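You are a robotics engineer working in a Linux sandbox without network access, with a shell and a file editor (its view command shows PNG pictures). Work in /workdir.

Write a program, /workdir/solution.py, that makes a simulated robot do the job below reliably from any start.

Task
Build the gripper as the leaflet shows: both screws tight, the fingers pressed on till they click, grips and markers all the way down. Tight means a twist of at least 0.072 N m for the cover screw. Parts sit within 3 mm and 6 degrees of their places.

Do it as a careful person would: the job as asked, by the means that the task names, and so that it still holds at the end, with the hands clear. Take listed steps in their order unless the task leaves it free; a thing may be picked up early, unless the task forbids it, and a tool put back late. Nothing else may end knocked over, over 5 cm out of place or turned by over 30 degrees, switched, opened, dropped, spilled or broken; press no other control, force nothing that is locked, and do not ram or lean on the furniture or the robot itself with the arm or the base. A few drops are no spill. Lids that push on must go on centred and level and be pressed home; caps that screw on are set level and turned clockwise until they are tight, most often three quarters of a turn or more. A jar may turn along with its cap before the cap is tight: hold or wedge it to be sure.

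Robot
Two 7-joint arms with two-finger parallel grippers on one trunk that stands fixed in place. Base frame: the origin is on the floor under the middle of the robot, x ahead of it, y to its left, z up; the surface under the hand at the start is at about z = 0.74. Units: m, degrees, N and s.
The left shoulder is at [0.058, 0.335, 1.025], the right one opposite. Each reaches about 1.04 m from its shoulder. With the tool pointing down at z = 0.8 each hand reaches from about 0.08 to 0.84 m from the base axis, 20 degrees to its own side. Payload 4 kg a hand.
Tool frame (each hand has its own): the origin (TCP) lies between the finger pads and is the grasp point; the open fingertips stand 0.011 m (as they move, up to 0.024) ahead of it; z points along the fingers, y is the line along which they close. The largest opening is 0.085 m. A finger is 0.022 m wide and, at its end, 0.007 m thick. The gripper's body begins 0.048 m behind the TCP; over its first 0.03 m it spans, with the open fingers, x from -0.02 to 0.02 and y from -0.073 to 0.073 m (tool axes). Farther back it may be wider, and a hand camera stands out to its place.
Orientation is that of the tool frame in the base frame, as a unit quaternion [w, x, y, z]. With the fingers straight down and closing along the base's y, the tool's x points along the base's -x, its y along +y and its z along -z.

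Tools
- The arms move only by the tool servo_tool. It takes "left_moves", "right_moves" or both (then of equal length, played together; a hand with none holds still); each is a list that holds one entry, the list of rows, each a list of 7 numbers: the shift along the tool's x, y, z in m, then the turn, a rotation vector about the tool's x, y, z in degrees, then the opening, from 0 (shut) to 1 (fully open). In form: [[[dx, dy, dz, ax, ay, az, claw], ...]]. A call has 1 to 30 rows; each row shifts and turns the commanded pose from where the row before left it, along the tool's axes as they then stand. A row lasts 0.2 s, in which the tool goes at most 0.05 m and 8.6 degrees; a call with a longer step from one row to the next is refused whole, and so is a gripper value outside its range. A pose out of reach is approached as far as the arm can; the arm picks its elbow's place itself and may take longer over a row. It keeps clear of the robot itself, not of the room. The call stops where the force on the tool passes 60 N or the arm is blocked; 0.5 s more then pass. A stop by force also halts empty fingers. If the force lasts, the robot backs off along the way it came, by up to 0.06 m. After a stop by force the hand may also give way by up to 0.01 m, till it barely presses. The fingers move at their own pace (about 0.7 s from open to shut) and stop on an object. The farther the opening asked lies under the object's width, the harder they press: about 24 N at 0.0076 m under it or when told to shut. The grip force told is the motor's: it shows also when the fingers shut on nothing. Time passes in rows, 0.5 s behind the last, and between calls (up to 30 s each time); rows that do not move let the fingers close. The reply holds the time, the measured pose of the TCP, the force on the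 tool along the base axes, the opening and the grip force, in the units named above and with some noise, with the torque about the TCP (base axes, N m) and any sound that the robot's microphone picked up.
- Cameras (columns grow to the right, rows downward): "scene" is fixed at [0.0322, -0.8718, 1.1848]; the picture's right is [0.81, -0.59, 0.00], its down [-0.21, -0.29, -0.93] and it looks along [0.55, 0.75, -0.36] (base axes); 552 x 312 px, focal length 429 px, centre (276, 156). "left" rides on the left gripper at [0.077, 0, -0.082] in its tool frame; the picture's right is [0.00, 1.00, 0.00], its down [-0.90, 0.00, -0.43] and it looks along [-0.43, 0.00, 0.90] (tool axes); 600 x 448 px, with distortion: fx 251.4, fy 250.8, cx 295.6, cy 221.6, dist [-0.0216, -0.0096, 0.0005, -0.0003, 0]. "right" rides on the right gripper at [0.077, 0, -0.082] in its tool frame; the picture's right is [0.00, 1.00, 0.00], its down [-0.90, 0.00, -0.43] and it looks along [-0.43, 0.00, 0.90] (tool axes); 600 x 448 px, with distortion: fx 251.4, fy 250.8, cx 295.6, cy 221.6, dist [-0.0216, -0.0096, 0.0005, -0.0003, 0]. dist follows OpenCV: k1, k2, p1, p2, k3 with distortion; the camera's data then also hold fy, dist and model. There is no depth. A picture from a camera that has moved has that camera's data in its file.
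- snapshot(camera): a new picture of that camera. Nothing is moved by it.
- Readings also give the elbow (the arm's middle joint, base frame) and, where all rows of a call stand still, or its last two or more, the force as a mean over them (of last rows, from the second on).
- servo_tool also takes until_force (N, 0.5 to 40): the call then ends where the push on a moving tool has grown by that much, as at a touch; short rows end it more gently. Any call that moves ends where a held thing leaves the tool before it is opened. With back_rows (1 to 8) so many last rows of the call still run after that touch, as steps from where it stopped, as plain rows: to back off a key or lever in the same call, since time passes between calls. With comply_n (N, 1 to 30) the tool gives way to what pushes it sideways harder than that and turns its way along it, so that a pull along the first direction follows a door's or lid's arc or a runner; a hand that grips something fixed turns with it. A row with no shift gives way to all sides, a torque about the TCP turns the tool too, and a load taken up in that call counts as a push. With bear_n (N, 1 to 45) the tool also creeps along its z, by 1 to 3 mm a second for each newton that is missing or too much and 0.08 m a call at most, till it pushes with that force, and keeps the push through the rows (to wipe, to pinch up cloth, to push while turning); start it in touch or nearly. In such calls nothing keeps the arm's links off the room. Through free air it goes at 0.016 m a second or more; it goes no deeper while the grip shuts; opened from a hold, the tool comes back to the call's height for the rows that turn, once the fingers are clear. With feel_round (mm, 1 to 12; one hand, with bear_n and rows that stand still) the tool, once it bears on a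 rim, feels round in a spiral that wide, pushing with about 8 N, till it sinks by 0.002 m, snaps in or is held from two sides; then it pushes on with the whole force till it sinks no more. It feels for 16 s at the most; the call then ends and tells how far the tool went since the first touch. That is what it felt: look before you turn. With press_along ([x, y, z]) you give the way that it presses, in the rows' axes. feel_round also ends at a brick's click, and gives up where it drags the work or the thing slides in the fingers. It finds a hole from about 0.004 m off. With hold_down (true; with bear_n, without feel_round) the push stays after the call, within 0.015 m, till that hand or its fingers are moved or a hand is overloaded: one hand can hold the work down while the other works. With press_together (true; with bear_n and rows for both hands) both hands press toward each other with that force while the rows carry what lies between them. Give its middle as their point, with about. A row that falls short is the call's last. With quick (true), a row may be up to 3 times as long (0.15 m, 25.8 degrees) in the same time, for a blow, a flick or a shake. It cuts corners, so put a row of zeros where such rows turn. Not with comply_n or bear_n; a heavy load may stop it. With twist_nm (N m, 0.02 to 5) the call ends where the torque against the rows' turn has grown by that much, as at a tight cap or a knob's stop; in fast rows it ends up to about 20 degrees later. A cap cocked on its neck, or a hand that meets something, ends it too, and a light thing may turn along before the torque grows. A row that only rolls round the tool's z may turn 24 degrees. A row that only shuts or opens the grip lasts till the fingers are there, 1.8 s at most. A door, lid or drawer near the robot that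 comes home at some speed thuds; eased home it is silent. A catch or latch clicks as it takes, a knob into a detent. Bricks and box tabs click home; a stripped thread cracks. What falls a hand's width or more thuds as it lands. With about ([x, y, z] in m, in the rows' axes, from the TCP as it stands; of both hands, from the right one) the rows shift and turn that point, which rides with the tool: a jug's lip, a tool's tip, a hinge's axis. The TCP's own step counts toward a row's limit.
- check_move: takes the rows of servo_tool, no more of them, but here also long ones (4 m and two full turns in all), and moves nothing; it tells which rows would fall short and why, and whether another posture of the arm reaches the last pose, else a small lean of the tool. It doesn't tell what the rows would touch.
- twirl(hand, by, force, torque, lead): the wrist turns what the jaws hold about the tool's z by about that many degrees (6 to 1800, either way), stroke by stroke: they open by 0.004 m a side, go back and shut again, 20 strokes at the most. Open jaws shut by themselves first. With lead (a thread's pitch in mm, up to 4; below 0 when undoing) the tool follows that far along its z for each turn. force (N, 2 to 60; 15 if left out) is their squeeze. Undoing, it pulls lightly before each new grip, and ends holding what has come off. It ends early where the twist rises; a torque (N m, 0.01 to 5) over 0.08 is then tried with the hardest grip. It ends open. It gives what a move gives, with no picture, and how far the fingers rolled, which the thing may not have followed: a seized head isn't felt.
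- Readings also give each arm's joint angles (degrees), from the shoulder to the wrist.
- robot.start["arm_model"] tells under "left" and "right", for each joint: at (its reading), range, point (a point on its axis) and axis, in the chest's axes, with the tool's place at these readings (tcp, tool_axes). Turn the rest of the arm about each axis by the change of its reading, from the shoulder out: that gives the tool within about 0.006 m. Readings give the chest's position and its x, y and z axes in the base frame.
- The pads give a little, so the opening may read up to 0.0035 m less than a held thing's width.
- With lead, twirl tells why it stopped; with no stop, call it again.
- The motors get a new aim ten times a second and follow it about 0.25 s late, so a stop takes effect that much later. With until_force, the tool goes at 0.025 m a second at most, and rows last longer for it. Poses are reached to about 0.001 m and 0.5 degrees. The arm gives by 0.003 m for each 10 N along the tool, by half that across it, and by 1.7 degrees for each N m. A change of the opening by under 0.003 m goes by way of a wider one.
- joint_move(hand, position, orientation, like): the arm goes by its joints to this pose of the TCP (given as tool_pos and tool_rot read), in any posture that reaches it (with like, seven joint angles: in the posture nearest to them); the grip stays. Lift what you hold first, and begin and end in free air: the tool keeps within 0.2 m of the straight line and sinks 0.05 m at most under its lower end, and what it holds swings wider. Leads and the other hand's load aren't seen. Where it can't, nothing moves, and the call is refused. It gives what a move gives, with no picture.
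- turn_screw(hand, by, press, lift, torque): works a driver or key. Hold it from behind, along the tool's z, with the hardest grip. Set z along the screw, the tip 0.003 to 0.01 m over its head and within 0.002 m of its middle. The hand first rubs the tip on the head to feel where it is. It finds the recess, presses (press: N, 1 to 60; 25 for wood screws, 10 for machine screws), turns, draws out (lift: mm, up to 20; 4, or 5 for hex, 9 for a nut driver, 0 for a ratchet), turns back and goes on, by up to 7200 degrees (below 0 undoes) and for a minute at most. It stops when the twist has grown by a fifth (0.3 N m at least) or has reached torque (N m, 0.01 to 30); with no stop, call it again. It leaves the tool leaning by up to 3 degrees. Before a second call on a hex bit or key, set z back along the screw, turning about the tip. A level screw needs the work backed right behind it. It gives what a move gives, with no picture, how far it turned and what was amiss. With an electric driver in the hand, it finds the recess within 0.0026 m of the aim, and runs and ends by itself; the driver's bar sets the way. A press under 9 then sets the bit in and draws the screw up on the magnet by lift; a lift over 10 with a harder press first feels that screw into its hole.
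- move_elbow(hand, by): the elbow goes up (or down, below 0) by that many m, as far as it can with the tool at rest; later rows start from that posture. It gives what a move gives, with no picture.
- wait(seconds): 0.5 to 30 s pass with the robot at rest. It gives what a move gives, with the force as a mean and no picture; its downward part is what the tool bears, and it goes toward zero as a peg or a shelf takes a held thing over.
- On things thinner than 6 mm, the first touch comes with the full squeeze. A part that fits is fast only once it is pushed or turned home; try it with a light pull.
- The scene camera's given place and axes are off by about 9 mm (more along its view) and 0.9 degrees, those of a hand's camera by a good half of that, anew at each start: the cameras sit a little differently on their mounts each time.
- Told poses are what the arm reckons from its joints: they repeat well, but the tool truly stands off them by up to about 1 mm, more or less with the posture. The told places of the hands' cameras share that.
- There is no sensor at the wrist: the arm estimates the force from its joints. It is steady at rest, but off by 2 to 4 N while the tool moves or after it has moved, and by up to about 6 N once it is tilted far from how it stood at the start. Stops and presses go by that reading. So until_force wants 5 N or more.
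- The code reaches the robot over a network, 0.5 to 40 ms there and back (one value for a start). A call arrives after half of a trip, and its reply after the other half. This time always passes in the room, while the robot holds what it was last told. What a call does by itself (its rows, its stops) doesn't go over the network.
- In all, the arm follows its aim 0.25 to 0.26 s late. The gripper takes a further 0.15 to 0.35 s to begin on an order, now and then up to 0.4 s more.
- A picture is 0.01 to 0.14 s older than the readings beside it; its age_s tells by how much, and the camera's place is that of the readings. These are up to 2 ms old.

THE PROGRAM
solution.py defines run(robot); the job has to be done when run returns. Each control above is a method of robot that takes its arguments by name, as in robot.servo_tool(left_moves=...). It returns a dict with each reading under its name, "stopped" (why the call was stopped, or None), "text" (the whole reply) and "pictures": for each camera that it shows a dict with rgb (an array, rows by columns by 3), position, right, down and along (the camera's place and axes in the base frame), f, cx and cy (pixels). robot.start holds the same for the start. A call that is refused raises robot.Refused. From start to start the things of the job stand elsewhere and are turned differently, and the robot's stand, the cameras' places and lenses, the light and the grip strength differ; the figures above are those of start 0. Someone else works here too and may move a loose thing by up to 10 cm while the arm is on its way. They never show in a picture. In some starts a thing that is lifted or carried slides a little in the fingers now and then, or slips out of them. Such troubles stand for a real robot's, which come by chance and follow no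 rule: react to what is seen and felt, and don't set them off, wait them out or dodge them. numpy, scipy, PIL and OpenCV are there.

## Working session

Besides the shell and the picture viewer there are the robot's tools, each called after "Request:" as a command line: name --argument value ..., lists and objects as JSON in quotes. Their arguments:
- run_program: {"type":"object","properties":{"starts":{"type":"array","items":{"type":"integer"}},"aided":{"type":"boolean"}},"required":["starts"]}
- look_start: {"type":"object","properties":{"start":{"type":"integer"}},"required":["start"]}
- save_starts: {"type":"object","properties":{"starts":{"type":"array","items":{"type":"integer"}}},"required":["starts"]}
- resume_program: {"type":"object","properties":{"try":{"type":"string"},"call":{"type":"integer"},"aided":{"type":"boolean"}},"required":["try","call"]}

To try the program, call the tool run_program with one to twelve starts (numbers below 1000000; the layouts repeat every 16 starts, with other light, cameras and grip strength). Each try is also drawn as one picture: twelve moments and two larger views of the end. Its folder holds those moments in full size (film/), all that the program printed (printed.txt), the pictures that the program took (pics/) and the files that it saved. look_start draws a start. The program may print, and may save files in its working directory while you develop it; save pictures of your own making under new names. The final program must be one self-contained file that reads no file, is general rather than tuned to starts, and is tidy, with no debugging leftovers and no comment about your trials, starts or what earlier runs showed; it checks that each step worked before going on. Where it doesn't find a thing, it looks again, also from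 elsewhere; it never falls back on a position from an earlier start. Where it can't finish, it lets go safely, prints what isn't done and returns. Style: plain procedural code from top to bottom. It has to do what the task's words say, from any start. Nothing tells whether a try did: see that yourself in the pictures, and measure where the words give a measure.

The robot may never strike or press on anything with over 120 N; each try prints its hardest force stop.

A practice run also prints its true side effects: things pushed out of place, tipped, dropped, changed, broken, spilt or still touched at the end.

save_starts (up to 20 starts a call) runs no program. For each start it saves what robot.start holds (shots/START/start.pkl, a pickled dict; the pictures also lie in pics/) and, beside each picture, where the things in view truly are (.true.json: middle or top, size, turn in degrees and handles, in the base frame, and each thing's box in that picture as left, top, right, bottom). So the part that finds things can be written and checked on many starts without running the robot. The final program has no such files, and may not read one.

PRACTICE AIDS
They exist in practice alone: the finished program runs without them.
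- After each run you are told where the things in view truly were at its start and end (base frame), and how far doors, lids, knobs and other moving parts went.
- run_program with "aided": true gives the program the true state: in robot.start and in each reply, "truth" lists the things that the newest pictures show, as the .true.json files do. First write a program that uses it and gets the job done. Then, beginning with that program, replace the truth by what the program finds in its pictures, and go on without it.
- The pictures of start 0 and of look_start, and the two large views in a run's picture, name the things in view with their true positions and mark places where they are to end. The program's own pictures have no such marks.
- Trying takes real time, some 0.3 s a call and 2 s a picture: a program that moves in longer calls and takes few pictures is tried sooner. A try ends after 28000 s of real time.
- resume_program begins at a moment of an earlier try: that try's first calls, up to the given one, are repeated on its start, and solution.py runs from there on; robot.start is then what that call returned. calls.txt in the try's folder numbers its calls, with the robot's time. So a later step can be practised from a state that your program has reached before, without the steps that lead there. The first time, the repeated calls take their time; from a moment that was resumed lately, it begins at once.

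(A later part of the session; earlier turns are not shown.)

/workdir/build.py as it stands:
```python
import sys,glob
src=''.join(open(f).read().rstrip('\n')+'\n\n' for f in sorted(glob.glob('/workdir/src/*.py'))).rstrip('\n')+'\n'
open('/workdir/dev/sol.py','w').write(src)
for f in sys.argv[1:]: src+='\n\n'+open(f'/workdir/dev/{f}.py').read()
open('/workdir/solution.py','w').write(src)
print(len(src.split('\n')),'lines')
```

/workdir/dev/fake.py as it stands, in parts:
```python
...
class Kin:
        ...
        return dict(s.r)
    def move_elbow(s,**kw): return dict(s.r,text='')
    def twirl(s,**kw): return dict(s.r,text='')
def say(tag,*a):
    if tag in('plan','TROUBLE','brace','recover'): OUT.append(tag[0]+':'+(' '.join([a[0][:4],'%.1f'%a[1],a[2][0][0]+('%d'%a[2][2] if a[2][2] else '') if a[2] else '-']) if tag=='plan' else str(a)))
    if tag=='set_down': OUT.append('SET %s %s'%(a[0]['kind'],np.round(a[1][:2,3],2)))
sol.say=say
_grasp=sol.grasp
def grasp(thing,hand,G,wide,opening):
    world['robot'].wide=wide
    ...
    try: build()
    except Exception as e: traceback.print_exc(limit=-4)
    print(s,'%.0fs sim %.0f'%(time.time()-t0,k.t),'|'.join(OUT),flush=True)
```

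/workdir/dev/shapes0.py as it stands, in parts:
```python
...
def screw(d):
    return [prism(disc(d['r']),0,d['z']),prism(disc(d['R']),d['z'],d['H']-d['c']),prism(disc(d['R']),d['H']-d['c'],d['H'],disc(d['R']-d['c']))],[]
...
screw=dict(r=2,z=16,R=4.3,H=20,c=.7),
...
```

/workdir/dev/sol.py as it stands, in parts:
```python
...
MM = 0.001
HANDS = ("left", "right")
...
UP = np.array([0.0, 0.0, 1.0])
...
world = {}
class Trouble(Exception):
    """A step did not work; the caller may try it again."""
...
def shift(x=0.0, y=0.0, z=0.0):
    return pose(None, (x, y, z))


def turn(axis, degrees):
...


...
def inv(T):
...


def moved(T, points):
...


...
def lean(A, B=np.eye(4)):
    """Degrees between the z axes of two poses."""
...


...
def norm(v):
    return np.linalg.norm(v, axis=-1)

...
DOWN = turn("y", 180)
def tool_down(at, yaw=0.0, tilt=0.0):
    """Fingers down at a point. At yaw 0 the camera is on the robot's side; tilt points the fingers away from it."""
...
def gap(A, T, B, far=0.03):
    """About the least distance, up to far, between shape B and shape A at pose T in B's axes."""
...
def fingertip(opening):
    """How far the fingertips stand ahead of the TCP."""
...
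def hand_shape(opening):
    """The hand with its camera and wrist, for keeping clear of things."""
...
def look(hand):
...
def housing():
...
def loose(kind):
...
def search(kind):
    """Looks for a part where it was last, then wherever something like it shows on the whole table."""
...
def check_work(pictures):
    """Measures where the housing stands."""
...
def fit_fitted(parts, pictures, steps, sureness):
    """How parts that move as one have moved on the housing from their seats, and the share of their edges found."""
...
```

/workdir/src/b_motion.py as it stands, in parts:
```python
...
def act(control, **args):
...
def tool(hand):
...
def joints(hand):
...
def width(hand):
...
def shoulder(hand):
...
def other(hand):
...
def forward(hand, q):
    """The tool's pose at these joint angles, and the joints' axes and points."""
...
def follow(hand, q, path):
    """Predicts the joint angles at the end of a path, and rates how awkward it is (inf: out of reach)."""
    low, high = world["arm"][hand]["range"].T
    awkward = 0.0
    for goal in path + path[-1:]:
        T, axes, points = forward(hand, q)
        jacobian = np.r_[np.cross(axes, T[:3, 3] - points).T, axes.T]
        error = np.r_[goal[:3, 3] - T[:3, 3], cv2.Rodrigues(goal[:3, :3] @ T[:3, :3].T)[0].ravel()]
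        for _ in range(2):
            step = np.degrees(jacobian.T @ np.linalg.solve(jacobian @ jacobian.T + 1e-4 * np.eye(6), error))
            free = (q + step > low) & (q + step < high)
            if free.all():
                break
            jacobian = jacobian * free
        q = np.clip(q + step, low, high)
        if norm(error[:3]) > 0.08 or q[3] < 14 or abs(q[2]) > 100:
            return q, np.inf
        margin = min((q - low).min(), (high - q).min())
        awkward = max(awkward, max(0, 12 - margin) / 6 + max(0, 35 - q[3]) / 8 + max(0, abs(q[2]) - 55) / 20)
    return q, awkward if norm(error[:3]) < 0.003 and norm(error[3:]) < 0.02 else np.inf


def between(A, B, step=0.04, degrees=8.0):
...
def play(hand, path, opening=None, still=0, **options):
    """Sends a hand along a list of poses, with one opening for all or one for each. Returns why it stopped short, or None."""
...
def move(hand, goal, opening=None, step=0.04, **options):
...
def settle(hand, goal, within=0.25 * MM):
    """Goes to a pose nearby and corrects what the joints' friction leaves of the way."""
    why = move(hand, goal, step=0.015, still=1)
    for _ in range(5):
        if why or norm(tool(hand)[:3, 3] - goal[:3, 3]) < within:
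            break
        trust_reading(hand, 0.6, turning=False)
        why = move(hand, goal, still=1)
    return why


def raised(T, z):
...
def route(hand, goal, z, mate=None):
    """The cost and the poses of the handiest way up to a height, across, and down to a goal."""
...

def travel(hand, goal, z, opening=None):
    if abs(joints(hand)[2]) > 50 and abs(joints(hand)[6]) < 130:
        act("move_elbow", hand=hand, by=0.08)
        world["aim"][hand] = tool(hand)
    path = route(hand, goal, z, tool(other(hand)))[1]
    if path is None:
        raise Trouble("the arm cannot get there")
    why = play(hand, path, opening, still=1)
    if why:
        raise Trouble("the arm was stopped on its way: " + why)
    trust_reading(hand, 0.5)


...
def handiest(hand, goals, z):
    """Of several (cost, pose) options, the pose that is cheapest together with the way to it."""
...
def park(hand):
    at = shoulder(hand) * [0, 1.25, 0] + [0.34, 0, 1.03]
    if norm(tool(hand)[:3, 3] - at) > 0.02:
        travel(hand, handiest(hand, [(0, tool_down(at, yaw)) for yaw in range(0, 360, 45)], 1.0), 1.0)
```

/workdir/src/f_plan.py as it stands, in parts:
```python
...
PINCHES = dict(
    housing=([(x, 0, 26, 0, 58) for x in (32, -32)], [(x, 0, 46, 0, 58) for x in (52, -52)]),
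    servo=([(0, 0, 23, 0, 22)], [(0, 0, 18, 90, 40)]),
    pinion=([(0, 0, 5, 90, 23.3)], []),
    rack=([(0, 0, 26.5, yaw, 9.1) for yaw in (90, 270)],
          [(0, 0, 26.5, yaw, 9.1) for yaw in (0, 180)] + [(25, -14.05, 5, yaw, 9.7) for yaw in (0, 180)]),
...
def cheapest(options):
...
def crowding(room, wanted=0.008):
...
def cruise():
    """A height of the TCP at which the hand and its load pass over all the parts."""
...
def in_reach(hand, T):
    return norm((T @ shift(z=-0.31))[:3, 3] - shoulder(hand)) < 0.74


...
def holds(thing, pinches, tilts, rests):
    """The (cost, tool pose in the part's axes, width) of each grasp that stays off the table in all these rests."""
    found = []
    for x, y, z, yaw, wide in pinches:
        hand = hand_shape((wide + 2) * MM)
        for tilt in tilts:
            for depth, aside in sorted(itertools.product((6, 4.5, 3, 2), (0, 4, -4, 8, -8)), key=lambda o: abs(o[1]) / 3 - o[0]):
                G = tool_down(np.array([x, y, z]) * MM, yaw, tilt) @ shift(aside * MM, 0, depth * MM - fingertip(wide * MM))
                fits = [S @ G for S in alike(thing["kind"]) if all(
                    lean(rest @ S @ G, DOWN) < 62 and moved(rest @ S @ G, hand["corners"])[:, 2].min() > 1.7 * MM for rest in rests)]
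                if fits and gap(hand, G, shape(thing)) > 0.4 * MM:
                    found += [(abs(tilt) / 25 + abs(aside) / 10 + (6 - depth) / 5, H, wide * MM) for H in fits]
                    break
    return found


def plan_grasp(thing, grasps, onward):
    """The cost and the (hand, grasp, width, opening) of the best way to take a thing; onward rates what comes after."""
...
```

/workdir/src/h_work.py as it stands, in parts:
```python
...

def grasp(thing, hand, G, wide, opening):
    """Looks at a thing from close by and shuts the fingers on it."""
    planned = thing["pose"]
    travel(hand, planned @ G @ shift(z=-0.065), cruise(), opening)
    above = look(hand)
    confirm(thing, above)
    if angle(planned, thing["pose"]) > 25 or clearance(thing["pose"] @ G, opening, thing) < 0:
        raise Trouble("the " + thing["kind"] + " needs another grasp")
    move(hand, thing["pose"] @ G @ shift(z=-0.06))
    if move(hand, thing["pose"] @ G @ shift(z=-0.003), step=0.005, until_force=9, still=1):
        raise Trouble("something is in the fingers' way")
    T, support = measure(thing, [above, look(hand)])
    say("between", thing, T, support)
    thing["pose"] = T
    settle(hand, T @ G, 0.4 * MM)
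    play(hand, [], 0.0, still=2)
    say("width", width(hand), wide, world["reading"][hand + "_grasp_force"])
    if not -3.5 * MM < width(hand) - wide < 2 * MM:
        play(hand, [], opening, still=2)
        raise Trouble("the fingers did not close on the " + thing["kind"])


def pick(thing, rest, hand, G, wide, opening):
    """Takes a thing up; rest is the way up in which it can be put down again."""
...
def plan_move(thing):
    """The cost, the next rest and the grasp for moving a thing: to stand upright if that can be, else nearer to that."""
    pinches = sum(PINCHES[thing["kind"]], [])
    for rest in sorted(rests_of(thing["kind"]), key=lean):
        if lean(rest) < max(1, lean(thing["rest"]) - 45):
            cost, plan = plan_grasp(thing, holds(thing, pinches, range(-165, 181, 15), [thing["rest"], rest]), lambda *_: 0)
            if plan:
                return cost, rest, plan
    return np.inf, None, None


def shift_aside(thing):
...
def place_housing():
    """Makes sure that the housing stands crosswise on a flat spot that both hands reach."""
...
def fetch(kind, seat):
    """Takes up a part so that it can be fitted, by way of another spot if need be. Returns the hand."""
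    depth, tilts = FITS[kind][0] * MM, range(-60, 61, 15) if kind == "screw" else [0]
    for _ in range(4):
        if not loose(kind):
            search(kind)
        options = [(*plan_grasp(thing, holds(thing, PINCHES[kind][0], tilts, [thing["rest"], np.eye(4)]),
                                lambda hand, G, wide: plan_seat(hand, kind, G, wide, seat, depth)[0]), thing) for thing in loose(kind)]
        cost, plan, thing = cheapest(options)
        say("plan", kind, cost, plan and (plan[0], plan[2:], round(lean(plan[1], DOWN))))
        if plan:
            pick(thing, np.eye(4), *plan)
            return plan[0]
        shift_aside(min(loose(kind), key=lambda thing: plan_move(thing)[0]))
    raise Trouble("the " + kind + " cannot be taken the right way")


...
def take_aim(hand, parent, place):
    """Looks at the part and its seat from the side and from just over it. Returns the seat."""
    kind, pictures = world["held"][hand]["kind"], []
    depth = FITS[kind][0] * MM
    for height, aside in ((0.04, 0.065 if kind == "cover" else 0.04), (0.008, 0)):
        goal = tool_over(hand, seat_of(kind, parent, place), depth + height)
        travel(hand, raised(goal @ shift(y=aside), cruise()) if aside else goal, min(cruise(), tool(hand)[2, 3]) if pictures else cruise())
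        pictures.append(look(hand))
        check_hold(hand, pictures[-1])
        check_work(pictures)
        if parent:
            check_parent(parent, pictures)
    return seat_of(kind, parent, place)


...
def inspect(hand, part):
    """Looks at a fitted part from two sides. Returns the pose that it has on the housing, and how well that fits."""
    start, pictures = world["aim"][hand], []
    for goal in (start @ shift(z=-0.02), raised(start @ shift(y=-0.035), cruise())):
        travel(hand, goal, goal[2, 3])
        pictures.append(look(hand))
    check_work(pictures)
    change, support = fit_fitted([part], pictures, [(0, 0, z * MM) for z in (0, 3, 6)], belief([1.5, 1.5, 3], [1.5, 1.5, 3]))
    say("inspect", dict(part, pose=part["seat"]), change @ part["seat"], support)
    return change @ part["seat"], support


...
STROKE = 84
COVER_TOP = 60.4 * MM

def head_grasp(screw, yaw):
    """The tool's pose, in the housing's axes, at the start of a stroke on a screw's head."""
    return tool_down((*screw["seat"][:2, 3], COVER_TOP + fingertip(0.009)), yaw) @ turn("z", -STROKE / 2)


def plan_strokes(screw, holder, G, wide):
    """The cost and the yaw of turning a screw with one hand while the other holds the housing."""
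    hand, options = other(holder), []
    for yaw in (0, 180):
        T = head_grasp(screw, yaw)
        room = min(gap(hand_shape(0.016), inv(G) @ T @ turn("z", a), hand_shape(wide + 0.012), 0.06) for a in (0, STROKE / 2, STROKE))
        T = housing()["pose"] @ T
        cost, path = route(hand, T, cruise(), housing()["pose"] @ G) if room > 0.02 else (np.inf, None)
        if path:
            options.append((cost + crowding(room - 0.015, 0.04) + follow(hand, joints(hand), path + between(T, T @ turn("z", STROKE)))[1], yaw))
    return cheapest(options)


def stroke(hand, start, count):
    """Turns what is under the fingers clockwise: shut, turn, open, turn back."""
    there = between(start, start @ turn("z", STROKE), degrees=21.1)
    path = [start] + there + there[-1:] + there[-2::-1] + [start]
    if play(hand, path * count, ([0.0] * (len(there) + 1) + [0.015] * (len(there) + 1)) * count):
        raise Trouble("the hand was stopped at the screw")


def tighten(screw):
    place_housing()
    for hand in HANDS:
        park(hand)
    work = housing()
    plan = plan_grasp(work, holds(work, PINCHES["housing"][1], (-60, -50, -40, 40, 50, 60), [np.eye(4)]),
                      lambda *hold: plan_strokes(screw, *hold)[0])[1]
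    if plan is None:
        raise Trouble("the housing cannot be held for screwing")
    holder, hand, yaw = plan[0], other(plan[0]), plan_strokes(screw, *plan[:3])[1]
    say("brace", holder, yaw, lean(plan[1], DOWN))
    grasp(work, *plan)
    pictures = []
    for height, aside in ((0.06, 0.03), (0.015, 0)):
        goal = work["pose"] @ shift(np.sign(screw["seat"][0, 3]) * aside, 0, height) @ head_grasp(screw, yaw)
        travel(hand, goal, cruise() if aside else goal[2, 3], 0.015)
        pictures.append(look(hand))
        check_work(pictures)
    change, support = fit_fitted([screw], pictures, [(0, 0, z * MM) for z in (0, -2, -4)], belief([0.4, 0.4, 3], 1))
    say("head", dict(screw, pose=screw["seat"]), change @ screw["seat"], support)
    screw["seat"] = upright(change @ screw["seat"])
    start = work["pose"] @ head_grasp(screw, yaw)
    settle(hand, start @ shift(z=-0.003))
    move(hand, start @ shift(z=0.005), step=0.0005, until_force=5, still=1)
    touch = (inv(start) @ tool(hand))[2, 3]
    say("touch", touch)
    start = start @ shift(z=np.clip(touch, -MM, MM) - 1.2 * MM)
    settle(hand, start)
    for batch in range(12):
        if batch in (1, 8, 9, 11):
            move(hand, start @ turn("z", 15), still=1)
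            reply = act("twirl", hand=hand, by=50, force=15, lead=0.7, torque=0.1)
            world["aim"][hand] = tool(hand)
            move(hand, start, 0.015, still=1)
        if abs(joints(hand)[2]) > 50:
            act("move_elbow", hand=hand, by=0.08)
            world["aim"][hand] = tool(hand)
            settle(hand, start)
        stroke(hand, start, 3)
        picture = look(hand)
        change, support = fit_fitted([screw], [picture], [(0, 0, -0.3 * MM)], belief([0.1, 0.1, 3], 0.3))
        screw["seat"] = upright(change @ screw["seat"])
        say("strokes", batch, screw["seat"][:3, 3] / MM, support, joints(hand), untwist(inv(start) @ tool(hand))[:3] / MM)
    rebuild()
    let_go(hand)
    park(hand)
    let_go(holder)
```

```bash
cd /workdir && python - <<'E'
p='/workdir/src/b_motion.py'; s=open(p).read()
s=s.replace("for goal in path + path[-1:]:","for goal in path + path[-1:] * 2:")
s=s.replace('''        if norm(error[:3]) > 0.08 or q[3] < 14 or abs(q[2]) > 100:
            return q, np.inf''','''        if norm(error[:3]) > 0.08 or q[3] < 8 or abs(q[2]) > 110:
            return q, np.inf''')
s=s.replace("max(0, 35 - q[3]) / 8 +","max(0, 36 - q[3]) ** 2 / 100 +")
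s=s.replace('''def travel(hand, goal, z, opening=None):
    if abs(joints(hand)[2]) > 50 and abs(joints(hand)[6]) < 130:
        act("move_elbow", hand=hand, by=0.08)
        world["aim"][hand] = tool(hand)
''','''def raise_elbow(hand, sunk=30):
    """Brings an elbow that has sunk to one side back over the arm."""
    if abs(joints(hand)[2]) > sunk:
        act("move_elbow", hand=hand, by=0.2)
        world["aim"][hand] = tool(hand)


def travel(hand, goal, z, opening=None):
''')
s=s.replace('''    at = shoulder(hand) * [0, 1.25, 0] + [0.34, 0, 1.03]
    if norm(tool(hand)[:3, 3] - at) > 0.02:
        travel(hand, handiest(hand, [(0, tool_down(at, yaw)) for yaw in range(0, 360, 45)], 1.0), 1.0)''','''    at = shoulder(hand) * [0, 1.3, 0] + [0.45, 0, 1.02]
    if norm(tool(hand)[:3, 3] - at) > 0.02:
        travel(hand, handiest(hand, [(0.3 * (yaw < 90), tool_down(at, yaw)) for yaw in range(-45, 270, 45)], 1.0), 1.0)
    raise_elbow(hand)''')
open(p,'w').write(s)
p='/workdir/src/f_plan.py'; s=open(p).read()
s=s.replace("shoulder(hand)) < 0.74","shoulder(hand)) < 0.73")
s=s.replace('''        hand = hand_shape((wide + 2) * MM)
''','''        hand = hand_shape((wide + 2) * MM)
        margin = np.where(hand["corners"][:, 2] > -0.02, 1.7, 8) * MM
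''')
s=s.replace('''moved(rest @ S @ G, hand["corners"])[:, 2].min() > 1.7 * MM for rest''','''(moved(rest @ S @ G, hand["corners"])[:, 2] > margin).all() for rest''')
open(p,'w').write(s)
p='/workdir/src/h_work.py'; s=open(p).read()
s=s.replace('''    for _ in range(4):
        if not loose(kind):
            search(kind)
''','''    for attempt in range(4):
        if not loose(kind):
            search(kind)
        for hand in HANDS:
            raise_elbow(hand)
''')
s=s.replace('''        if plan:
            pick(thing, np.eye(4), *plan)
            return plan[0]
        shift_aside(min(loose(kind), key=lambda thing: plan_move(thing)[0]))
''','''        detour, nearest = cheapest((plan_move(one)[0] + 2.5 + 3 * attempt, one) for one in loose(kind)) if cost > 4 else (np.inf, None)
        if cost < detour:
            pick(thing, np.eye(4), *plan)
            return plan[0]
        shift_aside(nearest)
''')
s=s.replace('''        travel(hand, raised(goal @ shift(y=aside), cruise()) if aside else goal, min(cruise(), tool(hand)[2, 3]) if pictures else cruise())
''','''        if pictures:
            move(hand, raised(goal, tool(hand)[2, 3]))
            move(hand, goal, still=1)
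        else:
            travel(hand, raised(goal @ shift(y=aside), cruise()), cruise())
''')
s=s.replace('''        travel(hand, goal, goal[2, 3])
''','''        move(hand, goal, still=1)
''')
a=s.index('def head_grasp'); b=s.index('    change, support = fit_fitted([screw], pictures, [(0, 0, z * MM) for z in (0, -2, -4)]')
s=s[:a]+'''def head_grasp(screw, yaw):
    """The tool's pose at the start of a stroke on a screw's head."""
    return housing()["pose"] @ tool_down((*screw["seat"][:2, 3], COVER_TOP + fingertip(0.009)), yaw) @ turn("z", -STROKE / 2)


def plan_strokes(screw, holder, G, wide):
    """The cost and the yaw of turning a screw with one hand while the other holds the housing."""
    hand, options = other(holder), []
    for yaw in (0, 180):
        T = head_grasp(screw, yaw)
        room = min(gap(hand_shape(0.016), inv(housing()["pose"] @ G) @ T @ turn("z", a), hand_shape(wide + 0.012), 0.06)
                   for a in (0, STROKE / 2, STROKE))
        cost, path = route(hand, T, cruise()) if room > 0.02 else (np.inf, None)
        if path:
            options.append((cost + crowding(room - 0.015, 0.04) + follow(hand, joints(hand), path + between(T, T @ turn("z", STROKE)))[1], yaw))
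    return cheapest(options)


def stroke(hand, start, count):
    """Turns what is under the fingers clockwise: shut, turn, open, turn back."""
    there = between(start, start @ turn("z", STROKE), degrees=21.1)
    path = [start] + there + there[-1:] + there[-2::-1] + [start]
    if play(hand, path * count, ([0.0] * (len(there) + 1) + [0.015] * (len(there) + 1)) * count):
        raise Trouble("the hand was stopped at the screw")


def tighten(screw):
    place_housing()
    for hand in HANDS:
        park(hand)
    work = housing()
    plan = plan_grasp(work, holds(work, PINCHES["housing"][1], (-55, -45, -35, 35, 45, 55), [np.eye(4)]),
                      lambda *hold: plan_strokes(screw, *hold)[0])[1]
    if plan is None:
        raise Trouble("the housing cannot be held for screwing")
    holder, G, wide, opening = plan
    hand, yaw = other(holder), plan_strokes(screw, holder, G, wide)[1]
    say("brace", holder, yaw, round(lean(G, DOWN)), "up" if G[2, 0] > 0 else "down")
    outward = work["pose"][:3, 0] * np.sign(screw["seat"][0, 3])
    travel(hand, shift(*0.04 * outward + 0.07 * UP) @ head_grasp(screw, yaw), cruise(), 0.015)
    check_work([look(hand)])
    travel(holder, work["pose"] @ G @ shift(z=-0.06), cruise(), opening)
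    if move(holder, work["pose"] @ G, step=0.005, until_force=9, still=1):
        raise Trouble("something is in the fingers' way")
    shut_on(holder, "housing", wide, opening)
    pictures = []
    for over in (0.02 * outward + 0.05 * UP, 0.015 * UP):
        move(hand, shift(*over) @ head_grasp(screw, yaw), still=1)
        pictures.append(look(hand))
        check_work(pictures)
'''+s[b:]
s=s.replace('start = work["pose"] @ head_grasp(screw, yaw)','start = head_grasp(screw, yaw)')
s=s.replace('''        if abs(joints(hand)[2]) > 50:
            act("move_elbow", hand=hand, by=0.08)
            world["aim"][hand] = tool(hand)
            settle(hand, start)
''','''        raise_elbow(hand, 45)
        settle(hand, start, 0.4 * MM)
''')
s=s.replace('''    play(hand, [], 0.0, still=2)
    say("width", width(hand), wide, world["reading"][hand + "_grasp_force"])
    if not -3.5 * MM < width(hand) - wide < 2 * MM:
        play(hand, [], opening, still=2)
        raise Trouble("the fingers did not close on the " + thing["kind"])
''','''    shut_on(hand, thing["kind"], wide, opening)
''')
s=s.replace('''def grasp(thing''','''def shut_on(hand, kind, wide, opening):
    play(hand, [], 0.0, still=2)
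    say("width", width(hand), wide, world["reading"][hand + "_grasp_force"])
    if not -3.5 * MM < width(hand) - wide < 2 * MM:
        play(hand, [], opening, still=2)
        raise Trouble("the fingers did not close on the " + kind)


def grasp(thing''')
open(p,'w').write(s)
p='/workdir/dev/fake.py'; s=open(p).read()
s=s.replace('''    def move_elbow(s,**kw): return dict(s.r,text='')''','''    def move_elbow(s,hand,by):
        q=joints(hand); T0=tool(hand)
        for _ in range(200):
            T,axes,points=forward(hand,q); J=np.r_[np.cross(axes,T[:3,3]-points).T,axes.T]; n=np.linalg.svd(J)[2][-1]
            z=lambda q:forward(hand,q)[2][3,2]
            n=n*np.sign(z(q+n)-z(q-n)); q2=follow(hand,q+2*n,[T0])[0]
            if z(q2)<=z(q)+1e-5 or (np.abs(q2)>world['arm'][hand]['range'][:,1]-2).any(): break
            q=q2
        s.r[hand+'_joint angles']=q; s.t+=1.5; return dict(s.r,text='')''')
s=s.replace('''_grasp=sol.grasp
''','''_shut=sol.shut_on
def shut_on(hand,kind,wide,opening): world['robot'].wide=wide; _shut(hand,kind,wide,opening)
sol.shut_on=shut_on
_grasp=sol.grasp
''')
s=s.replace("except Exception as e: traceback.print_exc(limit=-4)","except Exception as e: OUT.append('FAILED '+repr(e)+' '.join(f.name for f in traceback.extract_tb(e.__traceback__)))")
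s=s.replace("if tag in('plan','TROUBLE','brace','recover')","if tag=='TROUBLE': a=(a[0],' '.join(f.name for f in traceback.extract_tb(sys.exc_info()[2]))[7:]); assert sum(o[:2]=='T:' for o in OUT)<2\n    if tag in('plan','TROUBLE','brace','recover') and not(tag=='plan' and a[1]<3 and not a[2][2])")
open(p,'w').write(s)
E
python build.py; cd dev; export OMP_NUM_THREADS=1; (timeout 570 python fake.py 0 1 2 3 4 5 6 7 > o1.txt 2>&1 &  timeout 570 python fake.py 8 9 10 11 12 13 14 15 > o2.txt 2>&1; wait); cat o1.txt o2.txt | sed "s/np.float64//g; s/'//g" | cut -c1-500
```

```text
1658 lines
0 24s sim 262 SET housing [ 0.33 -0.03]|p:rack inf -|tilt44|SET rack [0.34 0.16]|b:(left, 180, 35, down)|T:(the arm cannot get there, tighten travel)|b:(left, 180, 35, down)|T:(the arm cannot get there, tighten travel)|b:(left, 180, 35, down)|FAILED AssertionError()<module> build insist say
1 37s sim 729 SET housing [ 0.39 -0.02]|p:pini inf -|tilt13|SET pinion [0.36 0.13]|b:(left, 180, 35, down)|b:(right, 180, 45, down)|p:fing 4.3 r|tilt15|SET finger [0.35 0.14]|p:grip 11.1 r|tilt15|SET grip [0.36 0.12]|p:grip inf -|tilt60|SET grip [0.36 0.12]
2 29s sim 616 SET housing [ 0.36 -0.13]|b:(right, 0, 55, down)|b:(left, 0, 35, down)
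3 26s sim 348 SET housing [ 0.33 -0.07]|b:(right, 0, 55, down)|b:(right, 0, 35, down)|T:(the arm cannot get there, tighten travel)|b:(right, 0, 35, down)|T:(the arm cannot get there, tighten travel)|b:(right, 0, 35, down)|FAILED AssertionError()<module> build insist say
4 28s sim 663 SET housing [0.38 0.05]|b:(left, 180, 35, down)|b:(right, 0, 35, down)|p:mark inf -|tilt14|SET marker [ 0.37 -0.09]
5 33s sim 705 SET housing [0.39 0.02]|p:pini inf -|tilt15|SET pinion [ 0.34 -0.13]|p:rack inf -|tilt16|SET rack [ 0.35 -0.16]|b:(right, 180, 35, down)|b:(left, 0, 35, down)|p:fing inf -|tilt14|SET finger [ 0.36 -0.12]
6 29s sim 638 SET housing [0.51 0.  ]|b:(right, 180, 45, down)|b:(left, 0, 45, down)|p:fing 7.0 r|tilt14|SET finger [0.38 0.08]
7 21s sim 237 SET housing [ 0.34 -0.05]|b:(left, 180, 35, down)|T:(the arm cannot get there, tighten travel)|b:(left, 180, 35, down)|T:(the arm cannot get there, tighten travel)|b:(left, 180, 35, down)|FAILED AssertionError()<module> build insist say
8 22s sim 228 SET housing [ 0.37 -0.09]|b:(right, 180, 35, down)|T:(the arm cannot get there, tighten travel)|b:(right, 180, 35, down)|T:(the arm cannot get there, tighten travel)|b:(right, 180, 35, down)|FAILED AssertionError()<module> build insist say
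9 26s sim 629 SET housing [0.38 0.04]|p:scre 2.7 r15|tilt15|b:(right, 180, 35, down)|b:(left, 0, 35, down)
10 32s sim 669 SET housing [ 0.39 -0.03]|p:scre 3.1 r15|tilt15|b:(right, 0, 45, down)|b:(left, 0, 35, down)|p:fing 6.0 r|tilt15|SET finger [0.37 0.12]|p:mark 6.7 r|SET marker [0.36 0.11]
11 33s sim 656 SET housing [0.39 0.01]|p:cove inf -|tilt15|SET cover [0.34 0.21]|b:(right, 180, 35, down)|b:(left, 0, 35, down)
12 29s sim 694 SET housing [ 0.39 -0.01]|b:(right, 180, 35, down)|b:(left, 0, 35, down)|p:fing inf -|tilt15|SET finger [0.52 0.  ]|p:grip inf -|tilt29|SET grip [ 0.5  -0.01]
13 24s sim 649 SET housing [ 0.37 -0.03]|p:scre 2.8 r15|tilt14|b:(right, 180, 35, down)|b:(left, 0, 35, down)|p:grip inf -|tilt15|SET grip [0.36 0.11]
14 30s sim 644 SET housing [ 0.39 -0.01]|b:(right, 180, 35, down)|b:(left, 0, 35, down)|p:grip 7.7 l|tilt15|SET grip [0.49 0.  ]
15 28s sim 413 SET housing [0.35 0.13]|p:serv inf -|tilt15|SET servo [ 0.36 -0.09]|p:rack inf -|tilt15|SET rack [ 0.33 -0.09]|b:(left, 0, 45, down)|b:(left, 0, 45, down)|T:(the arm cannot get there, tighten travel)|b:(left, 0, 45, down)|T:(the arm cannot get there, tighten travel)|b:(left, 0, 45, down)|FAILED AssertionError()<module> build insist say
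```

```bash
cd /workdir; ls; wc -l src/*.py; cat build.py; cat dev/h_base.py; ls dev
```

```text
build.py
dev
pics
runs
shots
solution.py
src
start0
v
   94 src/a_geom.py
  215 src/b_motion.py
  220 src/c_shapes.py
  186 src/d_vision.py
  221 src/e_find.py
  149 src/f_plan.py
  184 src/g_look.py
  351 src/h_work.py
   30 src/z_run.py
 1650 total
import sys,glob
src=''.join(open(f).read().rstrip('\n')+'\n\n' for f in sorted(glob.glob('/workdir/src/*.py'))).rstrip('\n')+'\n'
open('/workdir/dev/sol.py','w').write(src)
for f in sys.argv[1:]: src+='\n\n'+open(f'/workdir/dev/{f}.py').read()
open('/workdir/solution.py','w').write(src)
print(len(src.split('\n')),'lines')
import pickle,sys,time,os
NAMES={'gripper housing':'housing','servo':'servo','pinion':'pinion','jaw rack':'rack','slotted cover':'cover','finger grip':'grip','finger marker':'marker','cover screw':'screw','gripper finger':'finger'}
OFFS={'rack':(-28.0,5.85),'finger':(10.7,0)}
LOG=[]; CALLS=[0]; TRUTH={}
def true_pose(t):
    k=NAMES[t['name']]; o=OFFS.get(k,(0,0))
    return shift(t['centre'][0],t['centre'][1],t['foot_top_z'][0])@turn('z',t['yaw'])@shift(o[0]*MM,o[1]*MM)
def f6(T): return ' '.join('%.2f'%v for v in np.r_[T[:3,3]*1e3,Rotation.from_matrix(T[:3,:3]).as_rotvec(degrees=True)])
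def say(tag,*a):
    if a and isinstance(a[0],dict):
        thing,T,sup=a[:3]; F=a[3] if len(a)>3 else None
        d=inv(thing['pose'])@T if F is None else inv(F)@T@inv(thing['pose'])@F
        if F is not None: d[:3,3]=(inv(F)@T)[:3,3]-(inv(F)@thing['pose'])[:3,3]
        print(CALLS[0],tag,thing['kind'],'sup %.2f'%sup,'d',f6(d),'| at',f6(T if F is None else inv(F)@T))
        LOG.append((CALLS[0],tag,thing['kind'],T,sup,thing['pose']))
    else: print(CALLS[0],tag,*[np.round(v,4) if isinstance(v,(float,np.ndarray)) else v for v in a])
class Spy:
    def __init__(s,robot): s.robot=robot; s.start=robot.start; s.Refused=robot.Refused
    def __getattr__(s,name):
        def call(**kw):
            r=getattr(s.robot,name)(**kw); CALLS[0]+=1
            if 'truth' in r: TRUTH['now']=r['truth']
            for l in r.get('text','').split('\n'):
                if l and not l.startswith(('left_','right_','t:','chest','truth','stopped: None','left joints allow','right joints allow')) and name!='snapshot': print(CALLS[0],'   >',l[:250])
            return r
        return call
_look=look
def look(hand):
    p=_look(hand); os.makedirs('p',exist_ok=True)
    st=dict(things=[(t['kind'],t['pose']) for t in world['things']],built=[(t['kind'],t['seat']) for t in world['built']],held={h:(t['kind'],t['in_hand']) for h,t in world['held'].items() if t},mount=dict(world['mount']),table=world['table'])
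    pickle.dump(dict(p,state=st,truth=TRUTH.get('now')),open('p/%04d.pkl'%CALLS[0],'wb')); return p
def checkpoint(tag):
    pickle.dump({k:v for k,v in world.items() if k not in ('robot',)}|{'calls':CALLS[0]},open('ck_%s.pkl'%tag,'wb')); print(CALLS[0],'== checkpoint',tag,'t',world['reading']['t'])
    pickle.dump(LOG,open('log.pkl','wb'))
def restore(robot,path):
    world.update(pickle.load(open(path,'rb'))); CALLS[0]=world.pop('calls'); world['robot']=Spy(robot); world['shapes']=make_shapes()
def truth_survey():
    T={}
    for hand,ys in (('right',(-.38,-.12)),('left',(.36,.12))):
        park(other(hand)); pics=[]
        for x,z,y in ((.45,.96,ys[0]),(.66,.96,ys[0]),(.66,.96,ys[1]),(.45,.96,ys[1])):
            travel(hand,handiest(hand,[(abs(yaw)/30,tool_down((x,y,z),yaw)) for yaw in (0,-15,15,-30,30,-60,60)],z),z); pics.append(look(hand))
            for t in TRUTH['now']:
                if t['name'] in NAMES: T[(t['name'],tuple(t['centre']))]=t
        print('cal',calibrate(hand,pics))
    world['things']=[dict(kind=NAMES[t['name']],pose=true_pose(t)) for t in T.values()]
__pycache__
base.py
cal0.pkl
cal1.pkl
cal1.py
cal10.pkl
cal11.pkl
cal12.pkl
cal13.pkl
cal14.pkl
cal15.pkl
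cal2.pkl
cal2.py
cal3.pkl
cal3.py
cal4.pkl
cal5.pkl
cal6.pkl
cal7.pkl
cal8.pkl
cal9.pkl
dbg.py
f_handle_old.py
fake.py
found0.pkl
found1.pkl
found10.pkl
found11.pkl
found12.pkl
found13.pkl
found14.pkl
found15.pkl
found2.pkl
found3.pkl
found4.pkl
found5.pkl
found6.pkl
found7.pkl
found8.pkl
found9.pkl
geo.py
gm.py
h_base.py
h_proto.py
h_survey.py
h_x1.py
k1.py
kin.py
lay.py
lib0.py
m1.py
m2.py
m3.py
m4.py
m5.py
meas.py
o1.txt
o2.txt
pl1.py
pl2.py
pl3.py
pl4.py
ref.pkl
s1.py
s2.py
s3.py
s4.py
s5.py
s6.py
s7.py
shapes0.py
showp.py
site0.pkl
site1.pkl
site10.pkl
site11.pkl
site12.pkl
site13.pkl
site14.pkl
site15.pkl
site2.pkl
site3.pkl
site4.pkl
site5.pkl
site6.pkl
site7.pkl
site8.pkl
site9.pkl
sol.py
truth.py
v1.py
v2.py
vis.py
```

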